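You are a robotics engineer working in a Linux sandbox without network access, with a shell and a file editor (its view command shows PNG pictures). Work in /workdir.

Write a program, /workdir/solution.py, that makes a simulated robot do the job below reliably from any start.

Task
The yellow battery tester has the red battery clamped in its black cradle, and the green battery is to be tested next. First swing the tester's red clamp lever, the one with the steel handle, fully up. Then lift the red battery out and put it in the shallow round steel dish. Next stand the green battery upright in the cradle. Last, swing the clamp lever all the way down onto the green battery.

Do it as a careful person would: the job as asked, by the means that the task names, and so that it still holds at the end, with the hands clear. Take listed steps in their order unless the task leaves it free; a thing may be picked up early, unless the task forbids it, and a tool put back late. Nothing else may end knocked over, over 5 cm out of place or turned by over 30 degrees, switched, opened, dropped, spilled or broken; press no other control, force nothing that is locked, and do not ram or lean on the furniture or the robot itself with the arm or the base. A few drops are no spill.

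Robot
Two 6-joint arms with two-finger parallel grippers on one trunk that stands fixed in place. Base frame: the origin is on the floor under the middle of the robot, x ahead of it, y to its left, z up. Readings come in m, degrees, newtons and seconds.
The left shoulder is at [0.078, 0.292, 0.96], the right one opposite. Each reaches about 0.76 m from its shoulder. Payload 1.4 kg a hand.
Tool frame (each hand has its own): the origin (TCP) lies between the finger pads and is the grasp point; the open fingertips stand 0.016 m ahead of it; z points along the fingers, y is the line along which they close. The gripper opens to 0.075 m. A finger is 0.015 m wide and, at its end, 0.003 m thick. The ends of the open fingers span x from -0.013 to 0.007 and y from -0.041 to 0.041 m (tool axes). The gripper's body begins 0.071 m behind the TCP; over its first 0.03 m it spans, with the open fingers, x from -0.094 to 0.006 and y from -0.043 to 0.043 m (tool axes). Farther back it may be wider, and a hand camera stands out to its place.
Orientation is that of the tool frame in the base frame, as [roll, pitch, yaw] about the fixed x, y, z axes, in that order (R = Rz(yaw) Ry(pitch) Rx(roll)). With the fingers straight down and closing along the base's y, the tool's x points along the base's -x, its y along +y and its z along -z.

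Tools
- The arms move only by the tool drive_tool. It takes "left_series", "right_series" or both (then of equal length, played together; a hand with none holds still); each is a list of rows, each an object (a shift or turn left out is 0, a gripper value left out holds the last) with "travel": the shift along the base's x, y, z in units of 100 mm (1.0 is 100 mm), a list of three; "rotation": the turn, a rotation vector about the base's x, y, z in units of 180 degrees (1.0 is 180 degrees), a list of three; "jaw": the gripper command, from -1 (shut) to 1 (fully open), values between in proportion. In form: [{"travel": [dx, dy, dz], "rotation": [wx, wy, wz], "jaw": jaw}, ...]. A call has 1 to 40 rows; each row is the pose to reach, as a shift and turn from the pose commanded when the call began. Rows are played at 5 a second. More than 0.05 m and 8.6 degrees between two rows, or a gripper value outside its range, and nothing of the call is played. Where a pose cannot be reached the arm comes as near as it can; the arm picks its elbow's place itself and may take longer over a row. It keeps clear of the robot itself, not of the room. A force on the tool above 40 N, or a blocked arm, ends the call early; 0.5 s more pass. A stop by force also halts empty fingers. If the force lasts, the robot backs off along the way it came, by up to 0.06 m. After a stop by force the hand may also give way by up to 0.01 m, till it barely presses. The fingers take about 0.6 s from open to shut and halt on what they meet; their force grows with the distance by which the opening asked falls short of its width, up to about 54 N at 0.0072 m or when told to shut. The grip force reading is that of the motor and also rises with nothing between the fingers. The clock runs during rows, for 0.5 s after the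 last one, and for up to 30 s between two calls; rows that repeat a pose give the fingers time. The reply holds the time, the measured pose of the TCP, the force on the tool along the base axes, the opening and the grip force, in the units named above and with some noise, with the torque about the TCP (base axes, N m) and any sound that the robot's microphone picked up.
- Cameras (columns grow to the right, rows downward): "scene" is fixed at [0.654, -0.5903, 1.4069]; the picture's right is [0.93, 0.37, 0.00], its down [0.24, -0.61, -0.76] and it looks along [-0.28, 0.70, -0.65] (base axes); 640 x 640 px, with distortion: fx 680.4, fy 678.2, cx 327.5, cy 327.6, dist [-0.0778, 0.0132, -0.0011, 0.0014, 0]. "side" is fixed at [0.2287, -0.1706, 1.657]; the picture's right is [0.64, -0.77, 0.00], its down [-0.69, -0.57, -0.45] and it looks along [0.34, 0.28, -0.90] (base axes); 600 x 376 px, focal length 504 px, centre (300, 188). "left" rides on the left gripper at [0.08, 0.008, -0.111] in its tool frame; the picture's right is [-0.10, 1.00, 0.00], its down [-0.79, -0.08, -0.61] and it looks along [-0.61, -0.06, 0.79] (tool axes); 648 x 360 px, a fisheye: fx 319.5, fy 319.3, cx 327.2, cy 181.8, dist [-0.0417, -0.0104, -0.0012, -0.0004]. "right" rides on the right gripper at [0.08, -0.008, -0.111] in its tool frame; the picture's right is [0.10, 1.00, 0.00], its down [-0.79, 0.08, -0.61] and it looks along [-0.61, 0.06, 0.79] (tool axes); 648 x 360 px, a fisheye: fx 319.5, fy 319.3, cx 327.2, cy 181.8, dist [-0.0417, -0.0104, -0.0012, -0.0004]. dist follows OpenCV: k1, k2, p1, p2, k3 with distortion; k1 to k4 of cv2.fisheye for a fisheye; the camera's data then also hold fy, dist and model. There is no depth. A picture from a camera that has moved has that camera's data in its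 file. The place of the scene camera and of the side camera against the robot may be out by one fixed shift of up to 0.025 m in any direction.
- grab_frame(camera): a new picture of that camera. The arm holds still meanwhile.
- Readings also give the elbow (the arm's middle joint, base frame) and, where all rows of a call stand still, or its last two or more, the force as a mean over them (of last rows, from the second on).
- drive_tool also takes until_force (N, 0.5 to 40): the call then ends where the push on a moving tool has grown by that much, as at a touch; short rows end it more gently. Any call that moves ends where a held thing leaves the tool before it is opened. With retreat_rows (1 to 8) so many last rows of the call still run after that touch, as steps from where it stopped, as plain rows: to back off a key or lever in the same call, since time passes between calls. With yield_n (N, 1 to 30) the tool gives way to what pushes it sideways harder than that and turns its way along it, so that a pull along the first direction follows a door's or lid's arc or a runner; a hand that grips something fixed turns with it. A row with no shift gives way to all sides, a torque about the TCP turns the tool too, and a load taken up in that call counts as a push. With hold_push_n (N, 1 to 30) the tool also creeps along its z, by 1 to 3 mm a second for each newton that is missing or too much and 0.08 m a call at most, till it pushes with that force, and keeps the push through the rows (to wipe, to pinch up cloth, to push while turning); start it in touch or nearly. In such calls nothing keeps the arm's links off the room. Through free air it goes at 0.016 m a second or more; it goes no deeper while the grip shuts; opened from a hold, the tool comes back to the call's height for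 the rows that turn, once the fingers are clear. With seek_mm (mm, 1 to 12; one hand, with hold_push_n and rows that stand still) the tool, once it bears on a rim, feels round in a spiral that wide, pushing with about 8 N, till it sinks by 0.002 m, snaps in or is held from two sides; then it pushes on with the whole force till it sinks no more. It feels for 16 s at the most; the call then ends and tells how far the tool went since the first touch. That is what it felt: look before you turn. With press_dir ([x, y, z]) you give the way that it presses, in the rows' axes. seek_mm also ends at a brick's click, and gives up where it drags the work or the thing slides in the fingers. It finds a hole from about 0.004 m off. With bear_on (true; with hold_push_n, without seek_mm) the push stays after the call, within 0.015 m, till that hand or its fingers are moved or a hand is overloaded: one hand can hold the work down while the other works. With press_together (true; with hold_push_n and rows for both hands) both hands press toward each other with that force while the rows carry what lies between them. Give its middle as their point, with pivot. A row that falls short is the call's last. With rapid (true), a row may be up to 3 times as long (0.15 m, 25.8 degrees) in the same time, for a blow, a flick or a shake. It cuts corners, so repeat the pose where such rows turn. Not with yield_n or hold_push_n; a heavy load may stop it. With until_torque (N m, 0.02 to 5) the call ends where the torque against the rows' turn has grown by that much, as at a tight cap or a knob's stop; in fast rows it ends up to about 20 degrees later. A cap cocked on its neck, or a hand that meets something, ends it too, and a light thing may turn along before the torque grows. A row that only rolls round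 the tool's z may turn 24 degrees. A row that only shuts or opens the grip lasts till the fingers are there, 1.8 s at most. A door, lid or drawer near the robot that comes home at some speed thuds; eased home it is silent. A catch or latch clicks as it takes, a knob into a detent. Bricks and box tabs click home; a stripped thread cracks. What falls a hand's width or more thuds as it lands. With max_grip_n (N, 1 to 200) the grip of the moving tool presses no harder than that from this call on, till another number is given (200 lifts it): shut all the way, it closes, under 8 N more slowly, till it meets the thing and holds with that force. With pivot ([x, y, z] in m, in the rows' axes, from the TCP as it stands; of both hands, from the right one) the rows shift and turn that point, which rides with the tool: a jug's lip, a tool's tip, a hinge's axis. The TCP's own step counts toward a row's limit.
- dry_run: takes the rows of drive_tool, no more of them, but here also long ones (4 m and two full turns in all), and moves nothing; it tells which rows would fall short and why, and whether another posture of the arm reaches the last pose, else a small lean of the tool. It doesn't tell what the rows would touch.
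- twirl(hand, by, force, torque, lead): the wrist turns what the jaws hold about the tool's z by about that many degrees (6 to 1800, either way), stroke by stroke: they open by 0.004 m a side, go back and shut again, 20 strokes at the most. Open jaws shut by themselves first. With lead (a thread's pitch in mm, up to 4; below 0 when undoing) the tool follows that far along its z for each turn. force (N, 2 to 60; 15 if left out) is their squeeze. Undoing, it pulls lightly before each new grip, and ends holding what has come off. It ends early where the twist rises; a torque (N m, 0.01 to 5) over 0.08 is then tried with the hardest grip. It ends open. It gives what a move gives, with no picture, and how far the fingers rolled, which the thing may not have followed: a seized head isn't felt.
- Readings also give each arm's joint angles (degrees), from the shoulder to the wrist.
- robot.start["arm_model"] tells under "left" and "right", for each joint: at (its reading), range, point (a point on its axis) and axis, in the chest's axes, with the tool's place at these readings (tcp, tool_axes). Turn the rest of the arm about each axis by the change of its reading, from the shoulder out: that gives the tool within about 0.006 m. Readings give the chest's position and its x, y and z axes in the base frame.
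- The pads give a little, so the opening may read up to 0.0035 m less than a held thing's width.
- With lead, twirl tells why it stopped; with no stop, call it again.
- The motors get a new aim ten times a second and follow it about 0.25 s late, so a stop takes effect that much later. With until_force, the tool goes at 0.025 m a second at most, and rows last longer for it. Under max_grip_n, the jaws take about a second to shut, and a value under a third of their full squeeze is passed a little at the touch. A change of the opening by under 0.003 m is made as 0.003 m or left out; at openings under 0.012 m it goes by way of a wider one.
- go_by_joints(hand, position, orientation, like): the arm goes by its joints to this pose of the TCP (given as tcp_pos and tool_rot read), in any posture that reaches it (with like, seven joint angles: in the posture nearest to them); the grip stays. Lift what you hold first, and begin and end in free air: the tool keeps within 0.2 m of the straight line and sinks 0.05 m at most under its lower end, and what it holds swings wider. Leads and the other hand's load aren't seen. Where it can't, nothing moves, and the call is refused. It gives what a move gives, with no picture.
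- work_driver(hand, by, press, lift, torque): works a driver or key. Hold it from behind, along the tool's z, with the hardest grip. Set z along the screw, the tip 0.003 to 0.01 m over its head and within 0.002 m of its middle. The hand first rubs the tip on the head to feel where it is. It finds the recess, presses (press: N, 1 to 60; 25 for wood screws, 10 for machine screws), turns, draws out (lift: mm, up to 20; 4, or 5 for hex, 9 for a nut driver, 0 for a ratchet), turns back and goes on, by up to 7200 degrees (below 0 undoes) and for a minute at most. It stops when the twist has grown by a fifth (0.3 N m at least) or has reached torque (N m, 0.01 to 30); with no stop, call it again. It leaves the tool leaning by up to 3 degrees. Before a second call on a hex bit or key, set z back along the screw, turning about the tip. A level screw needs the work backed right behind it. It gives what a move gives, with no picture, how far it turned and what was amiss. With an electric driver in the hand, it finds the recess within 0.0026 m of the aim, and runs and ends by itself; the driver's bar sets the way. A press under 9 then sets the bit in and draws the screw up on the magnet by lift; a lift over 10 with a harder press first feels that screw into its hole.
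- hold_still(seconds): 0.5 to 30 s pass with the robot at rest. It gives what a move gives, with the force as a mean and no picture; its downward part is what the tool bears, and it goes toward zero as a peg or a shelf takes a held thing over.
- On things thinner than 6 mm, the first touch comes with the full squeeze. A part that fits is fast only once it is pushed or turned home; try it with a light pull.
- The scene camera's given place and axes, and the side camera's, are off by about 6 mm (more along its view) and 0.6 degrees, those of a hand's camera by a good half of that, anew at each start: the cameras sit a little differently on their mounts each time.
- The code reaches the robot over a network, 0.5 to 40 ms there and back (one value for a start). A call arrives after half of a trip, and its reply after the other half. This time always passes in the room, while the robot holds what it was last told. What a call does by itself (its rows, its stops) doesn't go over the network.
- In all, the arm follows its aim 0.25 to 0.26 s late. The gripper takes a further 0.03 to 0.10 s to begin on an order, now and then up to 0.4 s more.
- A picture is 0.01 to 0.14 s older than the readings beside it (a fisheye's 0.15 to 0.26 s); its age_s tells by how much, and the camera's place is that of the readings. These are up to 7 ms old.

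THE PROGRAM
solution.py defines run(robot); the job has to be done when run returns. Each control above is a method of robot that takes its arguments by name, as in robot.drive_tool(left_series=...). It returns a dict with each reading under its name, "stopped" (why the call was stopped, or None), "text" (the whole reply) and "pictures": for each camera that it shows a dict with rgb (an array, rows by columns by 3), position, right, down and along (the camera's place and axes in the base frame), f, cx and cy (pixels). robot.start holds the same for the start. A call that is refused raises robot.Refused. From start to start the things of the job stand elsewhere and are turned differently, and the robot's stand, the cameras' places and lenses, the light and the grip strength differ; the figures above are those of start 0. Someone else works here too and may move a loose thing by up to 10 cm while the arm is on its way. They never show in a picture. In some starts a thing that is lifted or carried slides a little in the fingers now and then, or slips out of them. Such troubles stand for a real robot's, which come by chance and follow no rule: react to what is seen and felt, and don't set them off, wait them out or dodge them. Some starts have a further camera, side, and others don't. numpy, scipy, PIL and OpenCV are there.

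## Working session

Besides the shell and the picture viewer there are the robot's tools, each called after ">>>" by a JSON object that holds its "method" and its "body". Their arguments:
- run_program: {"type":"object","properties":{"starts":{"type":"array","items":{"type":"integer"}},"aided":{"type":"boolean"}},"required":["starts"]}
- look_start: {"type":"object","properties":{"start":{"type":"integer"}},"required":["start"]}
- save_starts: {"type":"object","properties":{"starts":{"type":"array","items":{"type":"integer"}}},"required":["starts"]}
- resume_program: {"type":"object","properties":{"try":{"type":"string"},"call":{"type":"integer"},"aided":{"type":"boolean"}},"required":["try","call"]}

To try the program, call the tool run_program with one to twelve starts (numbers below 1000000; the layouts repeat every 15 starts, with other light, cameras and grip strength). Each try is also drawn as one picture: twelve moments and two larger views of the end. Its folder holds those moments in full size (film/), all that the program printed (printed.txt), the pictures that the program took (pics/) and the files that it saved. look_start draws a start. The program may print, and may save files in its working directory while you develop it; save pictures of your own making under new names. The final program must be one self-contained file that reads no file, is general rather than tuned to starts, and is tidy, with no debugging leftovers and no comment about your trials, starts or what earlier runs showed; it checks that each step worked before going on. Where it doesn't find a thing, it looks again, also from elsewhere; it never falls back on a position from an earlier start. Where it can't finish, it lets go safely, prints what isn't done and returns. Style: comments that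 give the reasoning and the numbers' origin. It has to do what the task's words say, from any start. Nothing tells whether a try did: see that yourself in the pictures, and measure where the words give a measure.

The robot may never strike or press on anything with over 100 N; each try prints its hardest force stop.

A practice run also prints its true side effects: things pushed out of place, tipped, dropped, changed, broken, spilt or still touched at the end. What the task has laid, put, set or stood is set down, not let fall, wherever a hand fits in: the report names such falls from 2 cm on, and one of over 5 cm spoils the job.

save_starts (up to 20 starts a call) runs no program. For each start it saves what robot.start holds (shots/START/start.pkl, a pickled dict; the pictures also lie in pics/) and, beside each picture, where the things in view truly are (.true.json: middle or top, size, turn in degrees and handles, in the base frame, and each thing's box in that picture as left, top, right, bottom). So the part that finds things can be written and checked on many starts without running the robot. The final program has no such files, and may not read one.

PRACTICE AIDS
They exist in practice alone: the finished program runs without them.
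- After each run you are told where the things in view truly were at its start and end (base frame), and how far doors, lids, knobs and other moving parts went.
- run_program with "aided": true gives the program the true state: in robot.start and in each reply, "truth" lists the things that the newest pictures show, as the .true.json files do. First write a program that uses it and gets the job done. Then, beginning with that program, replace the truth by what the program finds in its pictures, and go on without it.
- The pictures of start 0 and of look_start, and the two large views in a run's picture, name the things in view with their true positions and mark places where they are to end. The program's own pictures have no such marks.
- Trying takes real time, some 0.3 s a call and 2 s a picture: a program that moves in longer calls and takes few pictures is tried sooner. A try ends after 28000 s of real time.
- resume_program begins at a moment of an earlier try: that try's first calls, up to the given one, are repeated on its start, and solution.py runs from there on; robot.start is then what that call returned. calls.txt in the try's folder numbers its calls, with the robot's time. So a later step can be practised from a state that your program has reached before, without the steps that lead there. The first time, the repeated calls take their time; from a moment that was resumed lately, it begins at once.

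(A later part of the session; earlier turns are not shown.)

```bash
cd /workdir; cat parts/40_find.py parts/50_hand.py
```

```text
# ---------------------------------------------------------------- finding things

WORK_AREA = np.array([[0.18, -0.6], [0.86, 0.6]])  # the part of the bench that the arms reach


def in_work_area(point):
    return point is not None and (WORK_AREA[0] < point[:2]).all() and (point[:2] < WORK_AREA[1]).all()


def blobs(view, paint, height, smallest, largest):
    """Patches of a paint with about the right area (m^2), as points at that height over the bench."""
    mask = cv2.morphologyEx(view.mask[paint].astype(np.uint8), cv2.MORPH_CLOSE, np.ones((3, 3), np.uint8))
    _, _, stats, centres = cv2.connectedComponentsWithStats(mask)
    for pixels, centre in zip(stats[1:, cv2.CC_STAT_AREA], centres[1:]):
        point = view.on_level(centre, BENCH + height) if pixels > 40 and view.inside(centre) else None
        if in_work_area(point):
            if smallest < pixels * (np.linalg.norm(point - view.T[:3, 3]) / view.f[0]) ** 2 < largest:
                yield centre, point


def upright(T):
    """The same place and heading, standing on the bench."""
    return pose((T[0, 3], T[1, 3], BENCH), turn("z", bearing(T[:3, 0])))


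def tester_parts(tester, angle, cell=None):
    """What stands on the tester, as (solids, pose) pairs."""
    parts = [(LEVER, lever_pose(tester, angle))]
    if cell:
        parts.append((CELL[cell], seat(tester)))
    return parts


def seat(tester):
    """The pose of a battery that stands in the cradle."""
    return tester @ pose((0, 0, CRADLE_FLOOR + CELL_LENGTH / 2))


def find_tester(view, angle, cell, slack):
    """The tester at any place and heading in one view: (pose, matched edge points), or None."""
    best = None
    for _, point in blobs(view, "yellow", 0.02, 0.002, 0.03):
        guesses = []
        for yaw in range(-180, 180, 15):
            T = pose(rotation=turn("z", yaw))
            T = upright(shifted(T, point - apply(T, TESTER_MIDDLE)))
            T = view.slide(TESTER, T, 30, tester_parts(T, angle, cell))
            guesses.append((view.agreement(TESTER, T, tester_parts(T, angle, cell)), T))
        for _, T in sorted(guesses, key=lambda guess: -guess[0])[:3]:
            for reaches in ((12, 9, 7, 5), (5, 3, 2, 2)):  # what stands on it moves along between rounds
                T, share, count = view.fit(TESTER, upright(T), slack, tester_parts(T, angle, cell), reaches, T)
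            if share > 0.7 and count > 50 and (best is None or count * share > best[0]):
                best = (count * share, T, count)
    return best and best[1:]


def find_lever(view, tester, others):
    """The lever's angle and its merit, or None: its red plate is fitted with only the hinge free."""
    slack = [0.0006] * 3 + [0.3, 30, 0.3]
    likely = sorted(range(0, 110, 6), key=lambda a: -view.agreement(LEVER, lever_pose(tester, a), others))[:3]
    fits = [view.fit(LEVER, lever_pose(tester, a), slack, others, (6, 4, 3, 2, 2), spacing=1.5) for a in likely]
    T, share, count = max(fits, key=lambda fit: fit[1] * fit[2])
    along = tester[:3, :3].T @ T[:3, 0]
    return (np.degrees(np.arctan2(-along[2], along[0])), share) if share > 0.6 and count > 12 else None


def cell_pose(middle, axis):
    side = unit(np.cross(axis, (1, 0, 0) if abs(axis[2]) > 0.7 else UP))
    return pose(middle, np.c_[np.cross(side, axis), side, axis])


def fit_cell(view, paint, guess, others, shift=0.012, lean=3.0, reach=40):
    """A battery near a guess: (pose, merit from 0 to 1), or None."""
    T, share, count = view.locate(CELL[paint], guess, [shift] * 3 + [lean, lean, 1], others, reach, spacing=2.0)
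    merit = share * view.agreement(CELL[paint], T, others)
    return (T, merit) if share > 0.65 and count > 18 and merit > 0.5 else None


def find_cells(view, paint, others):
    """Every battery of that paint in one view, standing or lying: a list of (pose, merit)."""
    found = []
    for pixel, _ in blobs(view, paint, 0.025, 0.0002, 0.005):
        guesses = []
        for height, axis in [(CELL_LENGTH / 2, UP)] + [(CELL_RADIUS, turn("z", a)[:, 0]) for a in range(0, 180, 20)]:
            middle = view.on_level(pixel, BENCH + height)
            if middle is not None:
                T = view.slide(CELL[paint], cell_pose(middle, axis), 25, others)
                guesses.append((view.agreement(CELL[paint], T, others), T))
        best = sorted(guesses[1:], key=lambda guess: -guess[0])[:2]
        fits = [fit_cell(view, paint, T, others, lean=3.0 if T[2, 2] > 0.7 else 8.0, reach=15)
                for agreement, T in guesses[:1] + best if agreement > 0.4]
        if any(fits):
            found.append(max(filter(None, fits), key=lambda fit: fit[1]))
    return found


def ring_scores(view, xs, ys, radius, height, hidden):
    """For each place on a level grid, how much of a circle about it lies on edges that run its way."""
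    grid = np.stack([*np.meshgrid(xs, ys), np.full((len(ys), len(xs)), height)], -1)
    pixels = view.project(grid).astype(np.float32)
    grey = np.log(cv2.GaussianBlur(view.grey, (0, 0), 0.7) + 25)
    du, dv = (cv2.remap(cv2.Sobel(grey, cv2.CV_32F, *d) / 8, pixels, None, cv2.INTER_LINEAR) for d in ((1, 0), (0, 1)))
    by_y, by_x = np.gradient(pixels, axis=(0, 1))
    slope = (du * by_x[..., 0] + dv * by_x[..., 1]) + 1j * (du * by_y[..., 0] + dv * by_y[..., 1])
    shown = view.inside(pixels) & (cv2.remap(hidden, pixels, None, cv2.INTER_NEAREST) == 0)
    # With doubled angles, bright and dark edges count alike and the bench's straight slots cancel out.
    edge = shown * np.minimum(np.hypot(du, dv) / 0.025, 1) * np.exp(2j * np.angle(slope))
    cell = xs[1] - xs[0]
    n = int(radius / cell) + 4
    y, x = np.mgrid[-n:n + 1, -n:n + 1] * cell
    ring = np.exp(-0.5 * ((np.hypot(x, y) - radius) / 0.0013) ** 2)
    ring /= ring.sum()

    def around(values, kernel):
        return cv2.filter2D(values.astype(np.float32), -1, kernel.astype(np.float32), borderType=cv2.BORDER_CONSTANT)

    twice = 2 * np.arctan2(y, x)
    total = around(edge.real, ring * np.cos(twice)) + around(edge.imag, ring * np.sin(twice))
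    return total / np.maximum(around(shown, ring), 0.7)


def find_dish(view, others, area=WORK_AREA, rises=(0.0,)):
    """The middle of the dish's underside and its score: the best match of its rim and its floor's edge."""
    xs, ys = (np.arange(low - 0.065, high + 0.065, 0.0015) for low, high in area.T)
    hidden = view.cover(others)
    best = (None, 0.0)
    for rise in rises:
        score = (0.6 * ring_scores(view, xs, ys, DISH_RIM, BENCH + rise + DISH_HEIGHT, hidden)
                 + 0.4 * ring_scores(view, xs, ys, DISH_BASE, BENCH + rise + DISH_FLOOR, hidden))
        j, i = np.unravel_index(score.argmax(), score.shape)
        if score[j, i] > best[1]:
            best = (np.array([xs[i], ys[j], BENCH + rise]), float(score[j, i]))
    return best


# ---------------------------------------------------------------- the arms

WIDEST = 0.075  # the jaws' full opening
JOINTS = [0, 1, 3, 4, 5, 6]  # the third of the seven readings is no joint
# From the joints' lag behind their command: N m per radian under load, and the lag that friction leaves.
STIFFNESS = np.array([80.0, 80.0, 80.0, 10.0, 10.0, 10.0])
FRICTION_LAG = np.radians([0.22, 0.65, 0.55, 0.42, 0.4, 0.35])
MOST_STRAIN = np.radians(7.5)  # at about 10 degrees behind its command a joint counts as blocked


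class Trouble(Exception):
    """A step didn't work; the text says what was seen."""


class Arm:
    """The joints of one arm, from the robot's own model."""

    def __init__(self, model, chest):
        self.at = np.radians(model["at"])[JOINTS]
        self.low, self.high = np.radians(model["range"])[JOINTS].T
        self.points = apply(chest, model["point"])[JOINTS]
        self.axes = unit(np.array(model["axis"])[JOINTS] @ chest[:3, :3].T)
        self.tool = chest @ pose(model["tcp"], Rotation.from_matrix(np.transpose(model["tool_axes"])).as_matrix())

    def forward(self, angles):
        """Tool poses and Jacobians for rows of joint angles."""
        T = np.tile(np.eye(4), (len(angles), 1, 1))
        points, axes = [], []
        for k in range(6):
            points.append(T[:, :3, :3] @ self.points[k] + T[:, :3, 3])
            axes.append(T[:, :3, :3] @ self.axes[k])
            joint = np.tile(np.eye(4), (len(angles), 1, 1))
            joint[:, :3, :3] = spin(np.outer(angles[:, k] - self.at[k], self.axes[k]))
            joint[:, :3, 3] = self.points[k] - joint[:, :3, :3] @ self.points[k]
            T = T @ joint
        T = T @ self.tool
        points, axes = np.stack(points, 2), np.stack(axes, 2)
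        return T, np.concatenate([np.cross(axes, T[:, :3, 3:] - points, axis=1), axes], 1)

    def inverse(self, poses):
        """Joint angles for these poses, and the degrees that each has to spare (below 0: out of reach)."""
        poses = np.asarray(poses)
        angles = np.tile(np.radians([0.0, 45, 60, 50, 90, 0]), (len(poses), 1))  # elbow up, wrist straight
        heading = np.arctan2(*(poses[:, :2, 3] - self.points[0, :2]).T[::-1])
        angles[:, 0] = heading * self.axes[0, 2]
        weight = np.array([1, 1, 1, 0.2, 0.2, 0.2])
        for _ in range(40):
            T, J = self.forward(angles)
            error = weight * np.c_[poses[:, :3, 3] - T[:, :3, 3],
                                   spin_of(poses[:, :3, :3] @ T[:, :3, :3].transpose(0, 2, 1))]
            if np.abs(error).max() < 1e-5:
                break
            Jt = (J * weight[:, None]).transpose(0, 2, 1)
            step = np.linalg.solve(Jt @ Jt.transpose(0, 2, 1) + 2e-5 * np.eye(6), Jt @ error[..., None])[..., 0]
            step *= np.minimum(1, 0.35 / (np.abs(step).max(1, keepdims=True) + 1e-12))
            angles = np.clip(angles + step, self.low - 0.1, self.high + 0.1)
        spare = np.degrees(np.minimum(angles - self.low, self.high - angles))
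        spare[:, 2] = (spare[:, 2] - 8) / 2.5  # near its stretch the elbow buys little reach per degree
        return angles, np.where(np.abs(error).max(1) < 5e-4, spare.min(1), -10.0)


def between(start, waypoints, step):
    """Poses on straight lines through the waypoints, at most `step` and 5 degrees apart."""
    poses = []
    for end in waypoints:
        shift, rotation = gap(start, end)
        n = int(np.ceil(max(1, np.linalg.norm(shift) / step, np.degrees(np.linalg.norm(rotation)) / 5)))
        poses += [pose(start[:3, 3] + shift * i / n, spin(rotation * i / n) @ start[:3, :3]) for i in range(1, n + 1)]
        start = end
    return poses


class Hand:
    """One arm with its gripper and camera.

    The readings are some millimetres and degrees out. `offset` and `twist`, measured with the hand's
    camera, turn them into the pose that the tool really has among the things on the bench.
    """

    def __init__(self, robot, side):
        self.robot, self.side, self.reply = robot, side, robot.start
        self.arm = Arm(robot.start["arm_model"][side],
                       pose(robot.start["chest position"], np.transpose(robot.start["chest axes"])))
        self.offset, self.twist, self.located = np.zeros(3), np.eye(3), False
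        self.mount, self.mount_known = inv(self.reading) @ View(robot.start["pictures"][side]).T, False
        self.friction = np.array([-FRICTION_LAG, FRICTION_LAG])  # each joint's lag going down and going up
        self.lag = np.zeros(6)  # how far friction keeps each joint behind its command
        self.strain = np.zeros(6)  # how much further the command leads because the hand bears on something
        self.other = None
        self.gripping = False
        self.carrying = None  # the paint of the battery in the jaws
        self.cell = np.eye(4)  # and its pose in the tool's frame

    def value(self, name):
        return np.array(self.reply[f"{self.side}_{name}"], float)

    @property
    def reading(self):
        return pose(self.value("tcp_pos"), turn("xyz", self.value("tool_rot")))

    @property
    def pose(self):
        return shifted(self.reading @ pose(rotation=self.twist), self.offset)

    @property
    def position(self):
        return self.pose[:3, 3]

    @property
    def opening(self):
        return float(self.value("opening"))

    def correct(self, true_pose):
        read = self.reading
        self.offset, self.twist = true_pose[:3, 3] - read[:3, 3], read[:3, :3].T @ true_pose[:3, :3]
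        self.located = True

    def solve(self, poses):
        return self.arm.inverse([shifted(T, -self.offset) @ pose(rotation=self.twist.T) for T in poses])

    def spare(self, poses):
        return self.solve(poses)[1]

    def sweep(self, start, end):
        """Poses from one to the other with the joints turning evenly, which keeps them within their limits."""
        first, last = self.solve([start, end])[0]
        n = int(np.abs(last - first).max() / np.radians(8)) + 2
        poses = self.arm.forward(np.linspace(first, last, n + 1)[1:-1])[0]
        return [shifted(T @ pose(rotation=self.twist), self.offset) for T in poses] + [end]

    def calibrate(self, view):
        """Finds the camera's true place on the hand from the outline of the open fingers."""
        view.T, view.blockers = self.pose @ self.mount, []
        fingers = gripper(self.opening, "dark")
        slack = [0.004] * 3 + [0.3] * 3  # the stated error of the mount
        fits = [view.fit(fingers, self.pose, slack, reaches=(reach, 12, 8, 6, 4, 3, 2, 2)) for reach in (12, 24)]
        T, share, _ = max(fits, key=lambda fit: fit[1])
        if share > 0.75:
            self.mount, self.mount_known = inv(T) @ view.T, True

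    def see(self, picture=None):
        """A view through this hand's camera; the picture lags, so the hand must have come to rest."""
        view = View(picture or self.robot.grab_frame(camera=self.side)["pictures"][self.side])
        if not self.mount_known and self.opening > 0.06:
            self.calibrate(view)
        view.T, view.blockers = self.pose @ self.mount, [(gripper(max(self.opening, 0.001)), self.pose)]
        return view

    def send(self, steps, opening=None, **options):
        """Plays (shift, rotation vector) rows, each counted from the present command."""
        jaw = {} if opening is None else {"jaw": float(np.clip(2 * opening / WIDEST - 1, -1, 1))}
        rows = [{"travel": (10 * d).tolist(), "rotation": (w / np.pi).tolist(), **jaw} for d, w in steps]
        self.reply = self.robot.drive_tool(**{f"{self.side}_series": rows}, **options)
        if self.reply["stopped"]:  # a stop takes both arms' commands back to where they are
            for hand in (self, self.other):
                hand.reply, hand.lag, hand.strain = self.reply, np.zeros(6), np.zeros(6)
        if self.carrying and self.opening < 1.4 * CELL_RADIUS:
            paint, self.carrying = self.carrying, None
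            raise Trouble(f"the {paint} battery left the fingers")
        if self.reply["stopped"] or "out of reach" in self.reply["text"]:
            raise Trouble(f"the {self.side} arm didn't finish a move ({self.reply['stopped'] or 'out of reach'})")

    def grip(self, force=200):
        """Shuts the jaws with no more than that force; returns the width of what they hold."""
        self.gripping = True
        self.send([(np.zeros(3), np.zeros(3))] * 3, 0.0, max_grip_n=force)
        return self.opening

    def release(self):
        """Takes the strain off, and opens the jaws by 13 mm a side."""
        self.relax()
        self.gripping, self.carrying = False, None
        self.send([(np.zeros(3), np.zeros(3))] * 3, self.opening + 0.026, max_grip_n=200)

    def move(self, *waypoints, step=0.015, touching=False, push=None, opening=None):
        """Moves through the waypoints, each joint's command leading by its friction.

        touching: what the hand falls short is remembered as strain, to be taken back by a later push.
        push: the force to end with, which the soft joints give only if their commands lead by its torque.
        """
        poses = between(self.pose, waypoints, step)
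        angles, spare = self.solve([self.pose] + poses)
        if spare[1:].min() < min(spare[0], 0) - 1.5:
            raise Trouble(f"the {self.side} arm can't reach there")
        strain = self.strain
        if push is not None:
            strain = self.arm.forward(angles[-1:])[1][0, :3].T @ push / STIFFNESS
            strain *= min(1, MOST_STRAIN / (np.abs(strain).max() + 1e-9))
        commands, lag = [angles[0] + self.lag + self.strain], self.lag
        for i in range(1, len(angles)):
            # A joint that hardly has to move isn't pushed through its friction, or it would hunt.
            heed = np.clip((angles[i] - angles[i - 1]) / np.radians(0.06), -1, 1)
            lag = lag + np.abs(heed) * (np.where(heed > 0, self.friction[1], self.friction[0]) - lag)
            commands.append(angles[i] + lag + self.strain + (strain - self.strain) * i / len(poses))
        commanded = self.arm.forward(np.array(commands))[0]
        # Rows beyond the robot's limit of 0.05 m are split; a change of push gets short ones.
        rows = [row for a, b in zip(commanded, commanded[1:])
                for row in between(a, [b], 0.045 if push is None else 0.008)]
        base = commanded[0]
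        for i in range(0, len(rows), 39):
            part = rows[i:i + 39]
            self.send([gap(base, row) for row in part + part[-1:]], opening)
            base = part[-1]
        behind = commands[-1] - strain - self.solve([self.pose])[0][0]
        self.lag = np.clip(behind, *self.friction) if touching else behind
        self.strain = strain + behind - self.lag
        if not touching and push is None:  # friction differs by start and by load, so it is learnt on the way
            limits = np.array([[-3.0, -0.1], [0.1, 3.0]])[..., None] * FRICTION_LAG
            for known, (low, high) in zip(self.friction, limits):
                known += 0.6 * (np.abs(lag - known) < 0.1 * FRICTION_LAG) * (np.clip(behind, low, high) - known)

    def go(self, *waypoints, within=0.002, **options):
        """Moves in free air, and takes out what is left of the error at the end."""
        self.move(*waypoints, **options)
        for _ in range(4):
            shift, rotation = gap(self.pose, waypoints[-1])
            if np.linalg.norm(shift) < within and np.linalg.norm(rotation) < np.radians(2):
                break
            self.move(waypoints[-1], step=0.006)

    def relax(self):
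        """Takes the command back to where the hand is, so that it doesn't jump when it lets go."""
        if self.strain.any():
            self.move(self.pose, push=np.zeros(3))
```

```bash
cd /workdir; cat parts/60_bench.py parts/95_dev.py; cat dev.py t_off.py t_plan.py
```

```text
# ---------------------------------------------------------------- what is known about the bench


class Bench:
    """Where the things are, in a frame that the first sight of the tester fixes."""

    def __init__(self, hands):
        self.hands = hands
        self.tester = None
        self.angle = 0.0  # of the lever
        self.cells = {"red": None, "green": None}
        self.dish = None

    def cell(self, paint):
        holder = next((hand for hand in self.hands if hand.carrying == paint), None)
        return holder.pose @ holder.cell if holder else self.cells[paint]

    def loose(self, paint):
        return self.cells[paint] is not None and all(hand.carrying != paint for hand in self.hands)

    def seated(self, paint):
        """Whether that battery stands in the cradle; on its rim it would be 12 mm higher."""
        if not self.loose(paint):
            return False
        T, home = self.cells[paint], seat(self.tester)
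        return apart(T[:3, 3], home[:3, 3]) < 0.01 and abs(T[2, 3] - home[2, 3]) < 0.007 and lean(T) < 10

    def in_dish(self, paint):
        return (self.loose(paint) and self.dish is not None
                and apart(self.cells[paint][:3, 3], self.dish) < DISH_BASE - 0.005)

    def grounded(self, view, T):
        """A battery seen from afar, moved along the line of sight till it rests on the bench or in the dish."""
        floor = DISH_FLOOR if self.dish is not None and apart(T[:3, 3], self.dish) < DISH_BASE else 0
        sight = T[:3, 3] - view.T[:3, 3]
        height = BENCH + floor + (CELL_LENGTH / 2 if abs(T[2, 2]) > 0.7 else CELL_RADIUS)
        return shifted(T, sight * np.clip((height - T[2, 3]) / min(sight[2], -1e-6), -0.05, 0.05))

    def move_tester(self, T):
        if self.tester is None:  # till it is looked for, the red battery is taken to be where the task says
            self.tester, self.cells["red"] = T, seat(T)
        for paint in self.cells:
            if self.seated(paint):
                self.cells[paint] = T @ inv(self.tester) @ self.cells[paint]
        self.tester = T

    def things(self, but=None):
        """The painted things as (solids, pose) pairs."""
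        things = {"tester": (TESTER, self.tester), "lever": (LEVER, lever_pose(self.tester, self.angle))}
        things.update({paint: (CELL[paint], self.cell(paint)) for paint in self.cells})
        return [thing for name, thing in things.items() if name != but and thing[1] is not None]

    def obstacles(self, but=None):
        """Points all over the known things that aren't in a hand."""
        things = [(TESTER, self.tester), (LEVER, lever_pose(self.tester, self.angle))] * (self.tester is not None)
        things += [(CELL[paint], self.cells[paint]) for paint in self.cells if paint != but and self.loose(paint)]
        points = [apply(T, solid.cloud) for solids, T in things for solid in solids]
        if self.dish is not None:
            points.append(DISH_WALL + self.dish)
        return np.vstack(points + [np.full((1, 3), 9.0)])


def clearance(solids, poses, obstacles, floor=BENCH):
    """The least room between solids at these poses and the obstacles or the bench."""
    least = np.inf
    for T in poses:
        points = apply(inv(T), obstacles)
        points = points[np.linalg.norm(points, axis=1) < 0.26]
        for solid in solids:
            least = min(least, apply(T, solid.corners)[:, 2].min() - floor, solid.distance(points).min(initial=np.inf))
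    return least


def hand_solids(opening):
    return gripper(opening)[1:] + HAND_BODY


def rest_pose(cell, place, yaw, standing):
    """The tool's pose, heading `yaw`, at which a battery held at `cell` stands or lies on `place`."""
    axis = cell[:3, 2]
    tilt = np.degrees(np.arctan2(-axis[0], -axis[2]))
    R = aim(tilt if standing else tilt % 180 - 90, yaw)
    axis = R @ axis
    R = spin(np.cross(axis, UP if standing else unit(axis * (1, 1, 0)))) @ R
    return with_point(R, cell[:3, 3], place + UP * (CELL_LENGTH / 2 if standing else CELL_RADIUS))


# ---- DEV ONLY
import pickle, time, traceback
np.set_printoptions(suppress=True, precision=1, linewidth=200)
LOG = []
def log(*a):
    LOG.append(' '.join(str(x) for x in a))
class Spy:
    def __init__(s, r): s.r = r; s.start = r.start; s.Refused = r.Refused; s.n = 0; s.truth = {}; s.t = 0; s.keep(r.start); s.calls = []
    def keep(s, o):
        for t in o.get('truth', []) or []:
            s.truth[t['name'] + str(t.get('id', ''))] = t
        s.last = o.get('truth', []) or []
    def __getattr__(s, n):
        def f(**k):
            o = getattr(s.r, n)(**k); s.n += 1; s.keep(o); s.t = o.get('time', s.t)
            if n != 'grab_frame':
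                s.calls.append((s.n, k, {a: b for a, b in o.items() if a not in ('pictures', 'truth')}))
                for l in o['text'].split('\n'):
                    if l.strip() and not l.startswith(('left_', 'right_', 'chest', 'time', 'left joints', 'right joints', 'stops so far')): log('      !', l[:160])
            return o
        return f
def tstr(r):
    out = ''
    for t in r.last:
        if t['name'] == 'battery tester contact arm': out += ' LEV %s' % t.get('now')
        if t['name'] == 'battery tester': out += ' TES %s %s t%s' % (t['centre'], t.get('yaw'), t.get('tilt'))
        if t['name'] == 'torch battery': out += ' B%s t%s' % (t['centre'], t.get('tilt'))
    return out
def mm(v): return (1000 * np.asarray(v)).round(1)
def wrapm(cls, name, after=None, before=None):
    f = getattr(cls, name)
    def g(self, *a, **k):
        if before: before(self, *a, **k)
        r = f(self, *a, **k)
        if after: after(self, r, *a, **k)
        return r
    setattr(cls, name, g)
JOB = [None]
def rel(p):
    t = JOB[0].bench.tester
    return mm(apply(inv(t), p)) if t is not None else mm(p)
def a_move(h, r, *w, **k):
    d, rot = gap(h.pose, w[-1])
    log('   %d t%.0f %s move' % (h.robot.n, h.robot.t, h.side[0]), rel(h.position), 'err', mm(-d), np.degrees(-rot).round(1), 'F', h.value('ft_force').round(), 'My %.2f' % h.value('ft_torque')[1], 'op %.1f' % (1000 * h.opening), 'str', np.degrees(h.strain).round(1) if h.strain.any() else '')
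wrapm(Hand, 'move', a_move)
wrapm(Hand, 'grip', lambda h, r, *a: log('   %d grip %.1f F %s' % (h.robot.n, 1000 * r, h.value('grip_force'))))
_loc = View.locate
def loc(v, solids, guess, *a, **k):
    r = _loc(v, solids, guess, *a, **k)
    if VERB[0]:
        d, w = gap(guess, r[0])
        log('     %d %s loc %s' % (JOB[0].robot.n, getattr(v, 'name', ''), 'tester' if solids is TESTER else solids[0].paint), 'sh %.2f n %d' % r[1:], 'd', mm(d), np.degrees(w).round(1), tstr(JOB[0].robot) if solids is TESTER else '')
    VIEWS.append((JOB[0].robot.n, getattr(v, 'name', ''), v.T.copy(), 'tester' if solids is TESTER else solids[0].paint, r[0], guess))
    return r
VERB = [True]; VIEWS = []
View.locate = loc
_fc = find_cells
def find_cells(view, paint, others):
    VERB[0] = False; r = _fc(view, paint, others); VERB[0] = True
    log('     find_cells', view.name, paint, [(rel(T[:3, 3]), round(T[2, 2], 2), round(m, 2)) for T, m in r]); return r
_fd = find_dish
def find_dish(view, *a, **k):
    r = _fd(view, *a, **k); log('     %d dish' % JOB[0].robot.n, view.name, r[0] is not None and rel(r[0]), '%.2f' % r[1]); return r
_fl = find_lever
def find_lever(view, *a):
    r = _fl(view, *a); log('     %d lever' % JOB[0].robot.n, view.name, r and np.round(r, 2).tolist(), tstr(JOB[0].robot)); return r
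def a_survey(j, r):
    b = j.bench
    log('SURVEY %d tester' % j.robot.n, mm(b.tester[:3, 3]), '%.1f' % bearing(b.tester[:3, 0]), 'lev %.1f' % b.angle, {p: (None if b.cell(p) is None else (rel(b.cell(p)[:3, 3]), round(lean(b.cell(p))))) for p in b.cells}, 'dish', b.dish is not None and rel(b.dish), 'cpu %.0f' % time.process_time())
wrapm(Job, 'survey', a_survey)
for _n in ('hold_tester', 'face_lever', 'pinch_lever', 'leave_lever', 'work_catch', 'swing', 'pick', 'lower', 'let_stand', 'put_in_dish', 'put_in_cradle', 'withdraw'):
    wrapm(Job, _n, before=lambda j, *a, _n=_n, **k: log(' >', _n, [x for x in a if isinstance(x, (int, float, str))]))
wrapm(Job, 'choose_grip', lambda j, r, *a: log(' grip chosen', r[0].side, r[1:]))
wrapm(Job, 'check_grip', lambda j, r, h, *a: log('     held', mm(h.cell[:3, 3]), 'axis', h.cell[:3, 2].round(3).tolist(), 'foot', rel(apply(h.pose @ h.cell, -CELL_LENGTH / 2 * UP)), 'lean %.1f' % lean(h.pose @ h.cell)))
def a_meas(j, r):
    keep = j.bench.angle
    for v in (j.hand_view(j.right), j.hand_view(j.left)): j.spot_lever(v)
    j.bench.angle = keep
wrapm(Job, 'measure_lever', a_meas)
_print = print
def print(*a):
    log('##', *a); _print(JOB[0].robot.n, *a)
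def run(robot):
    robot = Spy(robot); job = JOB[0] = Job.__new__(Job)
    try:
        job.__init__(robot); job.work()
    except Exception:
        log(traceback.format_exc()); _print(traceback.format_exc())
    open('log.txt', 'w').write('\n'.join(LOG) + '\n'); pickle.dump(VIEWS, open('views.pkl', 'wb'))
    pickle.dump(({a: b for a, b in robot.start.items() if a != 'pictures'}, robot.calls), open('calls.pkl', 'wb'))
import glob,json,pickle,sys,os
for f in sorted(glob.glob('/workdir/parts/[0-8]*.py')): exec(compile(open(f).read(),f,'exec'))
np.set_printoptions(precision=4,suppress=True,linewidth=170)
def loadpic(path):
    p=json.load(open(path+'.json'));p['rgb']=cv2.imread(path+'.png')[:,:,::-1].copy();return p
def truth(s):
    T={}
    for f in glob.glob(f'/workdir/shots/{s%15}/pics/*.true.json'):
        for t in json.load(open(f))['things']:
            n=t['name']
            if n=='torch battery': n='red' if t['centre'][2]>0.82 else 'green'
            T[n]=np.array(t.get('centre',t.get('top')))
    return T
def draw(v,items,z=3,crop=None,flip=None,edges=False):
    im=cv2.resize(np.clip(v.rgb,0,255).astype(np.uint8)[:,:,::-1],None,fx=z,fy=z,interpolation=cv2.INTER_CUBIC)
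    allp=[]
    for k,(solids,T) in enumerate(items):
        if edges:
            P,N,C=v.edges(solids,T,items[:k]+items[k+1:]); px=v.project(apply(T,P)) if len(P) else np.zeros((0,2))
        else:
            px=[v.outline(s,T,2.5) for s in solids]; px=np.vstack([l[3] for l in px if l is not None]+[np.zeros((0,2))])
        allp.append(px)
        for p in px: cv2.circle(im,tuple(((p+.5)*z-.5).round().astype(int).tolist()),1,[(255,255,0),(255,0,255),(0,255,0)][k%3],-1)
    if crop=='auto':
        a=np.vstack(allp);c=(a.min(0)+a.max(0))/2;h=(a.max(0)-a.min(0)).max()/2+8;crop=(c[0]-h,c[1]-h,c[0]+h,c[1]+h)
    if crop is not None:
        x0,y0,x1,y1=[int(c*z) for c in crop];im=cv2.copyMakeBorder(im,900,900,900,900,cv2.BORDER_CONSTANT)[y0+900:y1+900,x0+900:x1+900]
    return im[::-1,::-1] if (v.fisheye if flip is None else flip) else im
def sheet(ims,cols,size,name='v/a.png',labels=None):
    ims=[np.ascontiguousarray(cv2.resize(i,size,interpolation=cv2.INTER_AREA)) for i in ims]
    if labels:
        for i,l in zip(ims,labels): cv2.putText(i,str(l),(4,16),0,0.55,(0,0,0),3);cv2.putText(i,str(l),(4,16),0,0.55,(0,255,255),1)
    while len(ims)%cols: ims.append(np.zeros_like(ims[0]))
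    cv2.imwrite('/workdir/'+name,np.vstack([np.hstack(ims[i:i+cols]) for i in range(0,len(ims),cols)]))
# offline smoke test with an ideal arm and the start pictures only
from dev import *
import time
class Rb:
    Refused=KeyError
    def grab_frame(s,camera): return {'pictures':s.start['pictures']}
for s in map(int,sys.argv[1:]):
    rb=Rb();rb.start=pickle.load(open(f'shots/{s}/start.pkl','rb'));t0=time.time()
    j=Job(rb);j.travel=lambda *a,**k:print('travel');j.survey();b=j.bench;tr=truth(s);c=tr['battery tester cradle']
    e=lambda p,q:(1000*((p-b.tester[:3,3])-(q-c+(0,0,.027)))).round()
    print(s,'lev %.1f'%b.angle,[None if b.cells[p] is None else e(b.cells[p][:3,3],tr[p]) for p in b.cells],b.dish is not None and e(b.dish,tr['steel parts dish'])[:2],b.seated('red'),[k for k,v in j.cameras.items() if v is not None],'%.1fs'%(time.time()-t0),end=' ')
    b.angle=100;t0=time.time();g=j.choose_grip('red');print(g[0].side,g[1],round(g[2]),end=' ');b.cells['red']=None;g=j.choose_grip('green');print(g[0].side,g[1],round(g[2]),'%.1fs'%(time.time()-t0),flush=True)
# planning test with an ideal arm and ideal sight
from dev import *
import time,copy
class Rb:
    Refused=KeyError
def fake(s,move=None,seed=0,lying=None):
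    rb=Rb();rb.start=pickle.load(open(f'shots/{s}/start.pkl','rb'));tr=truth(s);rng=np.random.default_rng(seed)
    Hand.see=lambda *a:None
    j=Job(rb);b=j.bench;c=tr['battery tester cradle'];j.trace=[]
    b.tester=pose((c[0],c[1],BENCH));b.angle=1.2;b.cells={'red':seat(b.tester),'green':cell_pose(np.r_[tr['green'][:2],BENCH+CELL_LENGTH/2],UP)};b.dish=np.r_[tr['steel parts dish'][:2],BENCH]
    if move:
        for _ in range(200):
            a=rng.uniform(0,6.28);d=rng.uniform(.04,.1)*np.array([np.cos(a),np.sin(a),0])
            g=b.cells['green'][:3,3]+d*(move=='green');di=b.dish+d*(move=='dish');T=shifted(b.tester,d*(move=='tester'))
            dist=lambda p:TESTER[0].distance(apply(inv(T),[[p[0],p[1],BENCH+.01]]))[0]
            if dist(g)>.03 and dist(di)>.07 and apart(g,di)>.09 and di[0]>.27 and g[0]>.25: break
        b.move_tester(T);b.cells['green'][:3,3]=g;b.dish=di
    for h in j.hands:
        h.reply=dict(rb.start);h.located=True
        def mv(*w,h=h,step=.015,touching=False,push=None,opening=None):
            ps=between(h.pose,w,step);sp=h.spare([h.pose]+ps)
            if sp[1:].min()<min(sp[0],0)-1.5: raise Trouble('cannot reach')
            j.trace.append((h.side,sp.min()))
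            T=w[-1].copy()
            if h.carrying and touching: T[2,3]=max(T[2,3],h.floor)
            h.reply[h.side+'_tcp_pos']=T[:3,3];h.reply[h.side+'_tool_rot']=Rotation.from_matrix(T[:3,:3]).as_euler('xyz',degrees=True)
            if opening is not None:h.reply[h.side+'_opening']=opening
        def snd(steps,opening=None,h=h,**k):
            if opening is not None:h.reply[h.side+'_opening']=opening if opening>0 else j.width
        h.move=mv;h.send=snd
    j.survey=lambda:None;j.sight=lambda *a,**k:None;j.measure_lever=lambda:None;j.check_grip=lambda *a:None
    def tc(*a): j.width=.032;return True
    j.track_cell=tc;j.track_dish=lambda *a:True
    pl=j.pinch_lever
    def p2(p,*a): j.width=.007 if p is HANDLE else .0177;pl(p,*a)
    j.pinch_lever=p2
    lo=j.lower
    def l2(h,rest,*a): h.floor=rest[2,3];return lo(h,rest,*a)
    j.lower=l2
    j.fixed_view=j.hand_view=lambda *a:None
    cg=j.choose_grip
    def c2(*a):
        r=cg(*a);j.said.append('%s%d/%d'%(r[0].side[0],r[1],r[2]));return r
    j.choose_grip=c2;j.said=[]
    return j
find_dish=lambda *a:None
import dev;dev.find_dish=find_dish
if __name__=='__main__':
  move=sys.argv[1] if sys.argv[1]!='-' else None
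  for s in range(15):
   for seed in range(int(sys.argv[2])):
    j=fake(s,move,seed+100*s);t0=time.time();b=j.bench;out=[]
    dev.print=lambda *a:out.append(' '.join(map(str,a)))
    where=' T %s G %s D %s'%(b.tester[:2,3].round(2),(b.cells['green']-b.tester)[:2,3].round(2),b.dish[:2].round(2))
    j.work()
    bad=[o for o in out if not o.startswith(('Step','Done'))]
    if bad or not move: print(s,seed,where,j.said[:3],'minspare %.0f'%min(t[1] for t in j.trace),out[out.index(bad[0])-1] if bad else '',bad[:1],len(bad),out[-1],'%.0fs'%(time.time()-t0),flush=True)
```

```bash
cd /workdir; sed -n 1,420p parts/70_job.py
```

```text
# ---------------------------------------------------------------- the job

# Each hand waits beside the bench's near edge, out of the other's way and of the cameras' sight.
HOME = {"left": pose((0.25, 0.42, 1.03), aim(15, 20)), "right": pose((0.25, -0.42, 1.03), aim(15, -20))}
# Places (x, |y|, z, tilt, yaw) from which a hand's camera overlooks the bench.
LOOKOUTS = [(0.36, 0.2, 1.02, 15, -15), (0.5, 0.3, 1.02, 15, -45), (0.27, 0.1, 1.05, -10, 0)]

FINGERTIP = np.array([0.006, 0.0, 0.0165])  # the shut fingers' lowest corner when they lean
HOLD_SPOT = np.array([0.005, -0.105, 0.0222])  # free yellow top, 27 mm from the test button's middle
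# Pinches: a point of the lever, and the point between the pads that takes it.
HANDLE = np.array([[-0.044, 0.0, 0.022], [-0.003, 0.0, 0.003]])
PLATE = np.array([[-0.043, 0.0, 0.001], [-0.002, 0.0, 0.007]])
LEVER_FREE = 14.0  # from here up the catch has let go, and fingers at the plate clear the battery
LEVER_SHUT = 1.2  # lying on a battery's nub


class Job:
    def __init__(self, robot):
        self.robot = robot
        self.hands = self.left, self.right = Hand(robot, "left"), Hand(robot, "right")
        self.left.other, self.right.other = self.right, self.left
        self.bench = Bench(self.hands)
        self.cameras = {name: None for name in ("scene", "side") if name in robot.start["pictures"]}
        for hand in self.hands:
            hand.see(robot.start["pictures"][hand.side])

    # ------------------------------------------------------------ looking

    def fixed_view(self, name):
        view = View(self.robot.grab_frame(camera=name)["pictures"][name])
        view.name = name
        view.blockers = [(gripper(hand.opening) + HAND_BODY, hand.pose) for hand in self.hands]
        if self.cameras[name] is not None:
            view.T = self.cameras[name]
        return view

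    def hand_view(self, hand):
        view = hand.see()
        view.name = hand.side
        view.blockers.append((gripper(hand.other.opening) + HAND_BODY, hand.other.pose))
        return view

    def sight(self, hand, needed=True):
        """Corrects a hand's pose by where its camera sees the tester; returns the corrected view."""
        bench, view = self.bench, self.hand_view(hand)
        slack = [0.01] * 3 + [3] * 3 if hand.located else [0.025] * 3 + [4] * 3
        T, share, count = view.locate(TESTER, bench.tester, slack, bench.things("tester"), 40 if hand.located else 80)
        # A hand's error changes slowly; a bigger jump means that the tester has been moved.
        if share < 0.6 or count < 40 or apart(T[:3, 3], bench.tester[:3, 3]) > (0.025 if hand.located else 0.06):
            if needed:
                raise Trouble(f"the {hand.side} camera doesn't see the tester where it was")
            return view
        fix = bench.tester @ inv(T)
        hand.correct(fix @ hand.pose)
        view.T, view.blockers[0] = fix @ view.T, (view.blockers[0][0], hand.pose)
        return view

    def all_views(self):
        """The fixed cameras first, then the hands' cameras from one lookout after another."""
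        for name in self.cameras:
            yield self.fixed_view(name)
        for x, y, z, tilt, yaw in LOOKOUTS:
            for hand, side in ((self.left, 1), (self.right, -1)):
                if not hand.carrying and not (hand.other.carrying and hand.other.position[1] * side > -0.1):
                    self.travel(hand, pose((x, side * y, z), aim(tilt, side * yaw)), WIDEST)
                    view = self.hand_view(hand) if self.bench.tester is None else self.sight(hand, needed=False)
                    self.park(hand)
                    yield view

    def survey(self):
        """Finds everything anew; later views are taken only while something is missing or doubtful."""
        bench, taken, more = self.bench, [], self.all_views()

        def search(finder, *args, sure=0.0):
            best = None
            for i in range(len(self.cameras) + 2 * len(LOOKOUTS)):
                taken.extend(islice(more, i + 1 - len(taken)) if i >= len(taken) else [])
                found = finder(taken[i], *args) if i < len(taken) else None
                best = max(filter(None, (best, found)), key=lambda find: find[1], default=None)
                if best and best[1] > sure - 0.04 * i:
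                    break
            return best and best[0]

        tester = search(self.spot_tester)
        if tester is None:
            raise Trouble("the tester isn't to be seen")
        bench.move_tester(tester)
        if any(T is None for T in self.cameras.values()):
            taken.extend(islice(more, max(0, len(self.cameras) - len(taken))))
            for view in taken:
                self.register(view)
        angle = search(self.spot_lever)
        if angle is None:
            raise Trouble("the lever isn't to be seen")
        bench.angle = angle
        for paint in bench.cells:
            if all(hand.carrying != paint for hand in self.hands):
                bench.cells[paint] = search(self.spot_cell, paint, sure=0.7)
        bench.dish = search(self.spot_dish, sure=0.58)

    def spot_tester(self, view):
        bench = self.bench
        if view.fisheye:
            slack = [0.03, 0.03, 0.012, 3, 3, 20]
        elif self.cameras[view.name] is None:
            slack = [0.03, 0.03, 0.02, 0.7, 0.7, 20]
        else:
            slack = [0.03, 0.03, 0.001, 0.2, 0.2, 20]
        found = None
        if bench.tester is not None:
            T, share, count = view.locate(TESTER, bench.tester, slack, bench.things("tester"), 20)
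            found = (T, count) if share > 0.8 and count > 50 else None
        seated = "red" if bench.tester is None else next(filter(bench.seated, bench.cells), None)
        found = found or find_tester(view, bench.angle, seated, slack)
        if found and self.cameras.get(view.name) is None:
            view.T = upright(found[0]) @ inv(found[0]) @ view.T
        return found and (upright(found[0]), found[1])

    def register(self, view):
        """A fixed camera's stated place is out by up to 3 cm: the tester, once found, gives the true one."""
        bench = self.bench
        if view.name in self.cameras and self.cameras[view.name] is None:
            T, share, count = view.locate(TESTER, bench.tester, [0.03] * 3 + [0.7] * 3, bench.things("tester"))
            if share > 0.7 and count > 40:
                view.T = self.cameras[view.name] = bench.tester @ inv(T) @ view.T

    def spot_lever(self, view):
        return find_lever(view, self.bench.tester, self.bench.things("lever"))

    def spot_cell(self, view, paint):
        """Looks for a battery in the cradle, and else anywhere; where it was before counts for more."""
        bench, others = self.bench, self.bench.things(paint)
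        found = fit_cell(view, paint, seat(bench.tester), others, 0.002, 1.0, 4)
        if found and apart(found[0][:3, 3], bench.tester[:3, 3]) < 0.007:
            return found[0], found[1] + 0.2
        candidates = [(T, merit + 0.06 * (lean(T) < 20)) for T, merit in find_cells(view, paint, others)]
        found = bench.cells[paint] is not None and fit_cell(view, paint, bench.cells[paint], others, 0.004, 2.0, 6)
        if found:
            candidates.append((found[0], found[1] + 0.15))
        found = max(candidates, key=lambda fit: fit[1], default=None)
        return found and (bench.grounded(view, found[0]), found[1])

    def spot_dish(self, view):
        """Other edges on the bench score up to 0.48 as a ring; less will do where the dish was before."""
        place, score = find_dish(view, self.bench.things())
        if place is not None and self.bench.dish is not None and apart(place, self.bench.dish) < 0.01:
            score += 0.15
        return (place, score) if score > 0.5 else None

    # ------------------------------------------------------------ getting about

    def ways(self, hand, target):
        """Lists of waypoints to a pose, from the low and short ones to the high ones."""
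        start = hand.pose

        def raised(T, height, slant=0.0):
            rise = max(BENCH + height - T[2, 3], 0)
            return shifted(T, rise * (UP - slant * T[:3, 2] * (1, 1, 0)))

        if hand.carrying:
            half = spin(gap(start, target)[1] / 2) @ start[:3, :3]
            front = apply(self.bench.tester, [(-0.07, -0.04, 0), (-0.1, -0.08, 0), (-0.07, 0.04, 0)])
            for height in (max(start[2, 3], target[2, 3]) - BENCH, 0.13, 0.2):
                up, over = raised(start, height), raised(target, height)
                yield [up, over, target]
                for via in front:
                    yield [up, pose((*via[:2], up[2, 3]), half), over, target]
            return
        if apart(start[:3, 3], target[:3, 3]) < 0.13:
            yield [target]
        # Over longer ways an empty hand stays above the tallest tools about, which aren't modelled.
        for height in (0.16, 0.22):
            for slant in (0.5, 0.0, 1.2):
                up, over = raised(start, height, slant), raised(target, height, slant)
                yield [up, over, target]
                yield [up, *hand.sweep(up, over), target]

    def travel(self, hand, target, opening=None):
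        """Takes a hand to a pose by the first way that it reaches and that clears the known things."""
        bench, start = self.bench, hand.pose
        solids = hand_solids(max(hand.opening, opening or 0))
        if hand.carrying:
            solids = solids + [Solid("plain", apply(hand.cell, CELL[hand.carrying][0].corners[::3]))]
        obstacles = bench.obstacles()
        room = min(0.012, clearance(solids, [start, target], obstacles) - 0.002)
        options = [(way, between(start, way, 0.012)) for way in self.ways(hand, target)]
        if hand.carrying:  # should it slip, it mustn't land on the test button
            button = apply(bench.tester, BUTTON)
            options.sort(key=lambda option: min(apart(T[:3, 3], button) for T in option[1]) < 0.04)
        for way, poses in options:
            spare = hand.spare([start] + poses)
            if spare[1:].min() > min(spare[0], 1) - 1 and clearance(solids, poses, obstacles) > room:
                return hand.go(*way, within=0.008, step=0.015 if hand.carrying else 0.03, opening=opening)
        raise Trouble(f"the {hand.side} hand finds no clear way")

    def park(self, hand):
        if np.linalg.norm(hand.position - HOME[hand.side][:3, 3]) > 0.04:
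            self.travel(hand, HOME[hand.side])

    def withdraw(self):
        """Lets go of whatever isn't being carried and gets both hands clear of the things."""
        for hand in self.hands:
            if hand.gripping and not hand.carrying:
                hand.release()
            if hand.position[2] < BENCH + 0.16 and self.bench.tester is not None:
                near = clearance(hand_solids(hand.opening), [hand.pose], self.bench.obstacles()) < 0.015
                hand.relax()
                if near:
                    lifted = shifted(hand.pose, 0.012 * UP)
                    hand.move(lifted, shifted(lifted, 0.018 * UP) if hand.carrying else backed(lifted, 0.04), step=0.01)
        for hand in self.hands:
            if not hand.carrying:
                self.park(hand)

    # ------------------------------------------------------------ the lever

    def on_lever(self, pinch, angle, tilt):
        tester = self.bench.tester
        return with_point(tester[:3, :3] @ aim(tilt, 0), pinch[1], apply(lever_pose(tester, angle), pinch[0]))

    def best_tilt(self, hand, tilts, poses):
        """The first of these tilts at which the arm reaches the poses with ease, else the best."""
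        return max(tilts, key=lambda tilt: min(hand.spare(poses(tilt)).min(), 5))

    def hold_tester(self, force=9.0):
        """The tester is lighter than its catch is stiff, so the right hand's fingertips press it down."""
        hand, tester = self.right, self.bench.tester
        spot = apply(tester, HOLD_SPOT)

        def touch(tilt):
            return with_point(tester[:3, :3] @ aim(tilt, 45), FINGERTIP, spot)

        def lookout(tilt):
            return shifted(backed(touch(tilt), 0.05), 0.05 * UP)

        tilt = self.best_tilt(hand, (45, 50, 38, 54, 30), lambda tilt: [touch(tilt), lookout(tilt)])
        if not hand.located:
            self.travel(hand, shifted(backed(lookout(tilt), 0.03), 0.02 * UP), WIDEST)
            self.sight(hand)
        self.travel(hand, lookout(tilt), WIDEST)
        self.sight(hand)
        hand.go(shifted(touch(tilt), 0.03 * UP), opening=0.0, within=0.004)
        self.sight(hand)
        hand.go(shifted(touch(tilt), 0.006 * UP), step=0.008)
        self.sight(hand)
        hand.move(shifted(touch(tilt), -0.002 * UP), step=0.004, touching=True)
        hand.move(shifted(touch(tilt), min(hand.position[2] - touch(tilt)[2, 3], 0) * UP), push=-force * UP)
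        if np.linalg.norm(apply(hand.pose, FINGERTIP) - spot) > 0.01:
            raise Trouble("the fingertips didn't stay on the tester")

    def face_lever(self):
        """Brings the left hand in front of the lever and measures the lever's angle from there."""
        hand, tester = self.left, self.bench.tester

        def lookout(tilt):
            return tester @ pose((-0.075, 0, 0.155), aim(tilt, 0))

        tilt = self.best_tilt(hand, (35, 42, 50, 25), lambda tilt: [lookout(tilt)])
        if not hand.located:
            self.travel(hand, shifted(backed(lookout(tilt), 0.03), 0.01 * UP), WIDEST)
            self.sight(hand)
        self.travel(hand, lookout(tilt), WIDEST)
        self.sight(hand)

    def pinch_lever(self, pinch, tilt, force, widths):
        hand, target = self.left, self.on_lever(pinch, self.bench.angle, tilt)
        hand.go(backed(target, 0.035), within=0.004, opening=0.036)
        self.sight(hand, needed=False)
        hand.go(backed(target, 0.012), step=0.008)
        self.sight(hand, needed=False)
        hand.go(target, step=0.005, within=0.0015)
        if not widths[0] < hand.grip(force) < widths[1]:
            raise Trouble(f"the fingers shut to {hand.opening * 1000:.0f} mm, which isn't the lever's width")

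    def leave_lever(self):
        hand = self.left
        hand.release()
        hand.move(backed(hand.pose, 0.035))
        self.face_lever()
        self.measure_lever()

    def measure_lever(self):
        """From the side if a camera sees it so; from the front, angles near the upright look alike."""
        for view in (lambda: self.fixed_view("scene"), lambda: self.hand_view(self.right), lambda: self.sight(self.left)):
            found = self.spot_lever(view())
            if found:
                self.bench.angle = found[0]
                return
        raise Trouble("the lever isn't to be seen")

    def work_catch(self, way):
        """Holds the handle hard and turns it about the hinge, out of the catch (+1) or into it (-1).

        The joints are soft, so each step that the catch resists winds the arm up a little more.
        """
        hand, bench = self.left, self.bench
        level = self.best_tilt(hand, (60, 54, 48), lambda tilt: [
            self.on_lever(HANDLE, angle, tilt - angle) for angle in (0, 25)])
        self.pinch_lever(HANDLE, level - bench.angle, 200, (0.003, 0.011))
        hinge = lever_pose(bench.tester, 0)
        start, begun = hand.pose, bench.angle
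        for _ in range(8):
            angle = begun + np.degrees(gap(start, hand.pose)[1] @ hinge[:3, 1])
            if angle > LEVER_FREE + 2 if way > 0 else angle < LEVER_SHUT - 3:
                break
            hand.move(hinge @ pose(rotation=turn("y", angle - begun + 5 * way)) @ inv(hinge) @ start,
                      step=0.003, touching=True)
            bench.angle = max(angle + 5 * way, LEVER_SHUT)
        self.leave_lever()

    def swing(self, to):
        """Leads the plate round by its sides, in a grip so light that it pivots between the pads."""
        hand, bench = self.left, self.bench
        angles = np.linspace(bench.angle, to, int(abs(to - bench.angle) / 6) + 2)[1:]
        tilt = self.best_tilt(hand, (55, 60, 48), lambda tilt: [self.on_lever(PLATE, a, tilt) for a in angles])
        self.pinch_lever(PLATE, tilt, 4, (0.012, 0.022))
        for leg in np.array_split(angles, len(angles) // 3 + 1):  # slowly, or the hinge drags the tester along
            hand.move(*[self.on_lever(PLATE, angle, tilt) for angle in leg], step=0.002, touching=True)
        bench.angle = min(to, LEVER_UP)
        self.leave_lever()

    def raise_lever(self):
        bench = self.bench
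        self.face_lever()
        self.hold_tester()
        for _ in range(5):
            if bench.angle < LEVER_FREE - 4:
                self.work_catch(+1)
            elif bench.angle < LEVER_UP - 3:
                self.swing(LEVER_UP + 4)

    def lower_lever(self):
        bench = self.bench
        self.face_lever()
        self.hold_tester()
        for _ in range(5):
            if bench.angle > LEVER_FREE + 12:
                self.swing(LEVER_FREE + 2)
            elif bench.angle > LEVER_SHUT + 1.5:
                self.work_catch(-1)

    # ------------------------------------------------------------ the batteries

    def goal(self, paint):
        return self.bench.dish + DISH_FLOOR * UP if paint == "red" else apply(self.bench.tester, CRADLE_FLOOR * UP)

    def headings(self, hand, place):
        """Yaws for a hand at a place, the most natural first."""
        natural = bearing(place - hand.arm.points[0])
        return [natural + turned for turned in (0, 15, -15, 30, -30, 45, -45)]

    def ease(self, hand, T, obstacles, opening, rise):
        """From 0 to 1: how freely a hand gets to a pose, both from behind and from above; below 0 it doesn't."""
        poses = [T, backed(T, 0.03), backed(T, 0.06), shifted(T, rise * UP)]
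        spare = hand.spare(poses).min() / 8
        if spare < 0:
            return spare
        return min(spare, 1, (clearance(hand_solids(opening), poses, obstacles, BENCH - 0.008) - 0.003) / 0.009)

    def best_rest(self, hand, cell, place, standing, obstacles):
        """The easiest pose at which to set down a battery held so: (ease, pose)."""
        best = (-np.inf, None)
        for yaw in self.headings(hand, place):
            T = rest_pose(cell, place, yaw, standing)
            ease = self.ease(hand, T, obstacles, 0.06, 0.025)
            if ease > best[0] + 0.05:
                best = (ease, T)
            if ease > 0.95:
                break
        return best

    def choose_grip(self, paint):
        """The hand, tilt and yaw with which a standing battery is best taken and brought to its goal."""
        T, obstacles = self.bench.cells[paint], self.bench.obstacles(paint)
        best = (0.0, None)
        for tilt in (45, 50, 38, 54, 30, 20):
            for hand in sorted(self.hands, key=lambda hand: apart(hand.arm.points[0], T[:3, 3])):
                held = inv(grip_pose(T, tilt, 0)) @ T
                there = self.best_rest(hand, held, self.goal(paint), True, obstacles)[0]
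                for yaw in self.headings(hand, T[:3, 3]):
                    if there > best[0] + 0.05:
                        ease = min(there, self.ease(hand, grip_pose(T, tilt, yaw), obstacles, 0.065, 0.03))
                        if ease > best[0] + 0.05:
                            best = (ease, (hand, tilt, yaw))
        if best[1] is None:
            raise Trouble(f"no hand can bring the {paint} battery to its place")
        return best[1]

    def track_cell(self, hand, paint, shift):
        """Sees from close by where a loose battery is."""
        bench = self.bench
        view = self.sight(hand, needed=bench.seated(paint))
        found = fit_cell(view, paint, bench.cells[paint], bench.things(paint), shift)
        if not found or np.linalg.norm(gap(found[0], bench.cells[paint])[0]) > 3 * shift:
            raise Trouble(f"the {paint} battery isn't where it was")
        bench.cells[paint] = found[0]

    def check_grip(self, hand, at_tester=False):
        """Sees how the battery sits in the jaws, since it may slide."""
        paint, view = hand.carrying, self.sight(hand, at_tester)
        found = fit_cell(view, paint, hand.pose @ hand.cell, self.bench.things(paint), 0.005, 5.0)
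        if found:
            hand.cell = inv(hand.pose) @ found[0]
        return view

    def pick(self, paint):
        bench = self.bench
        hand, tilt, yaw = self.choose_grip(paint)

        def target():
            return grip_pose(bench.cells[paint], tilt, yaw)

        self.travel(hand, backed(target(), 0.06), WIDEST)
        self.track_cell(hand, paint, 0.012)
        hand.go(backed(target(), 0.03), within=0.003, opening=0.065)
        self.track_cell(hand, paint, 0.005)
        hand.go(target(), step=0.008)
        self.track_cell(hand, paint, 0.004)
```

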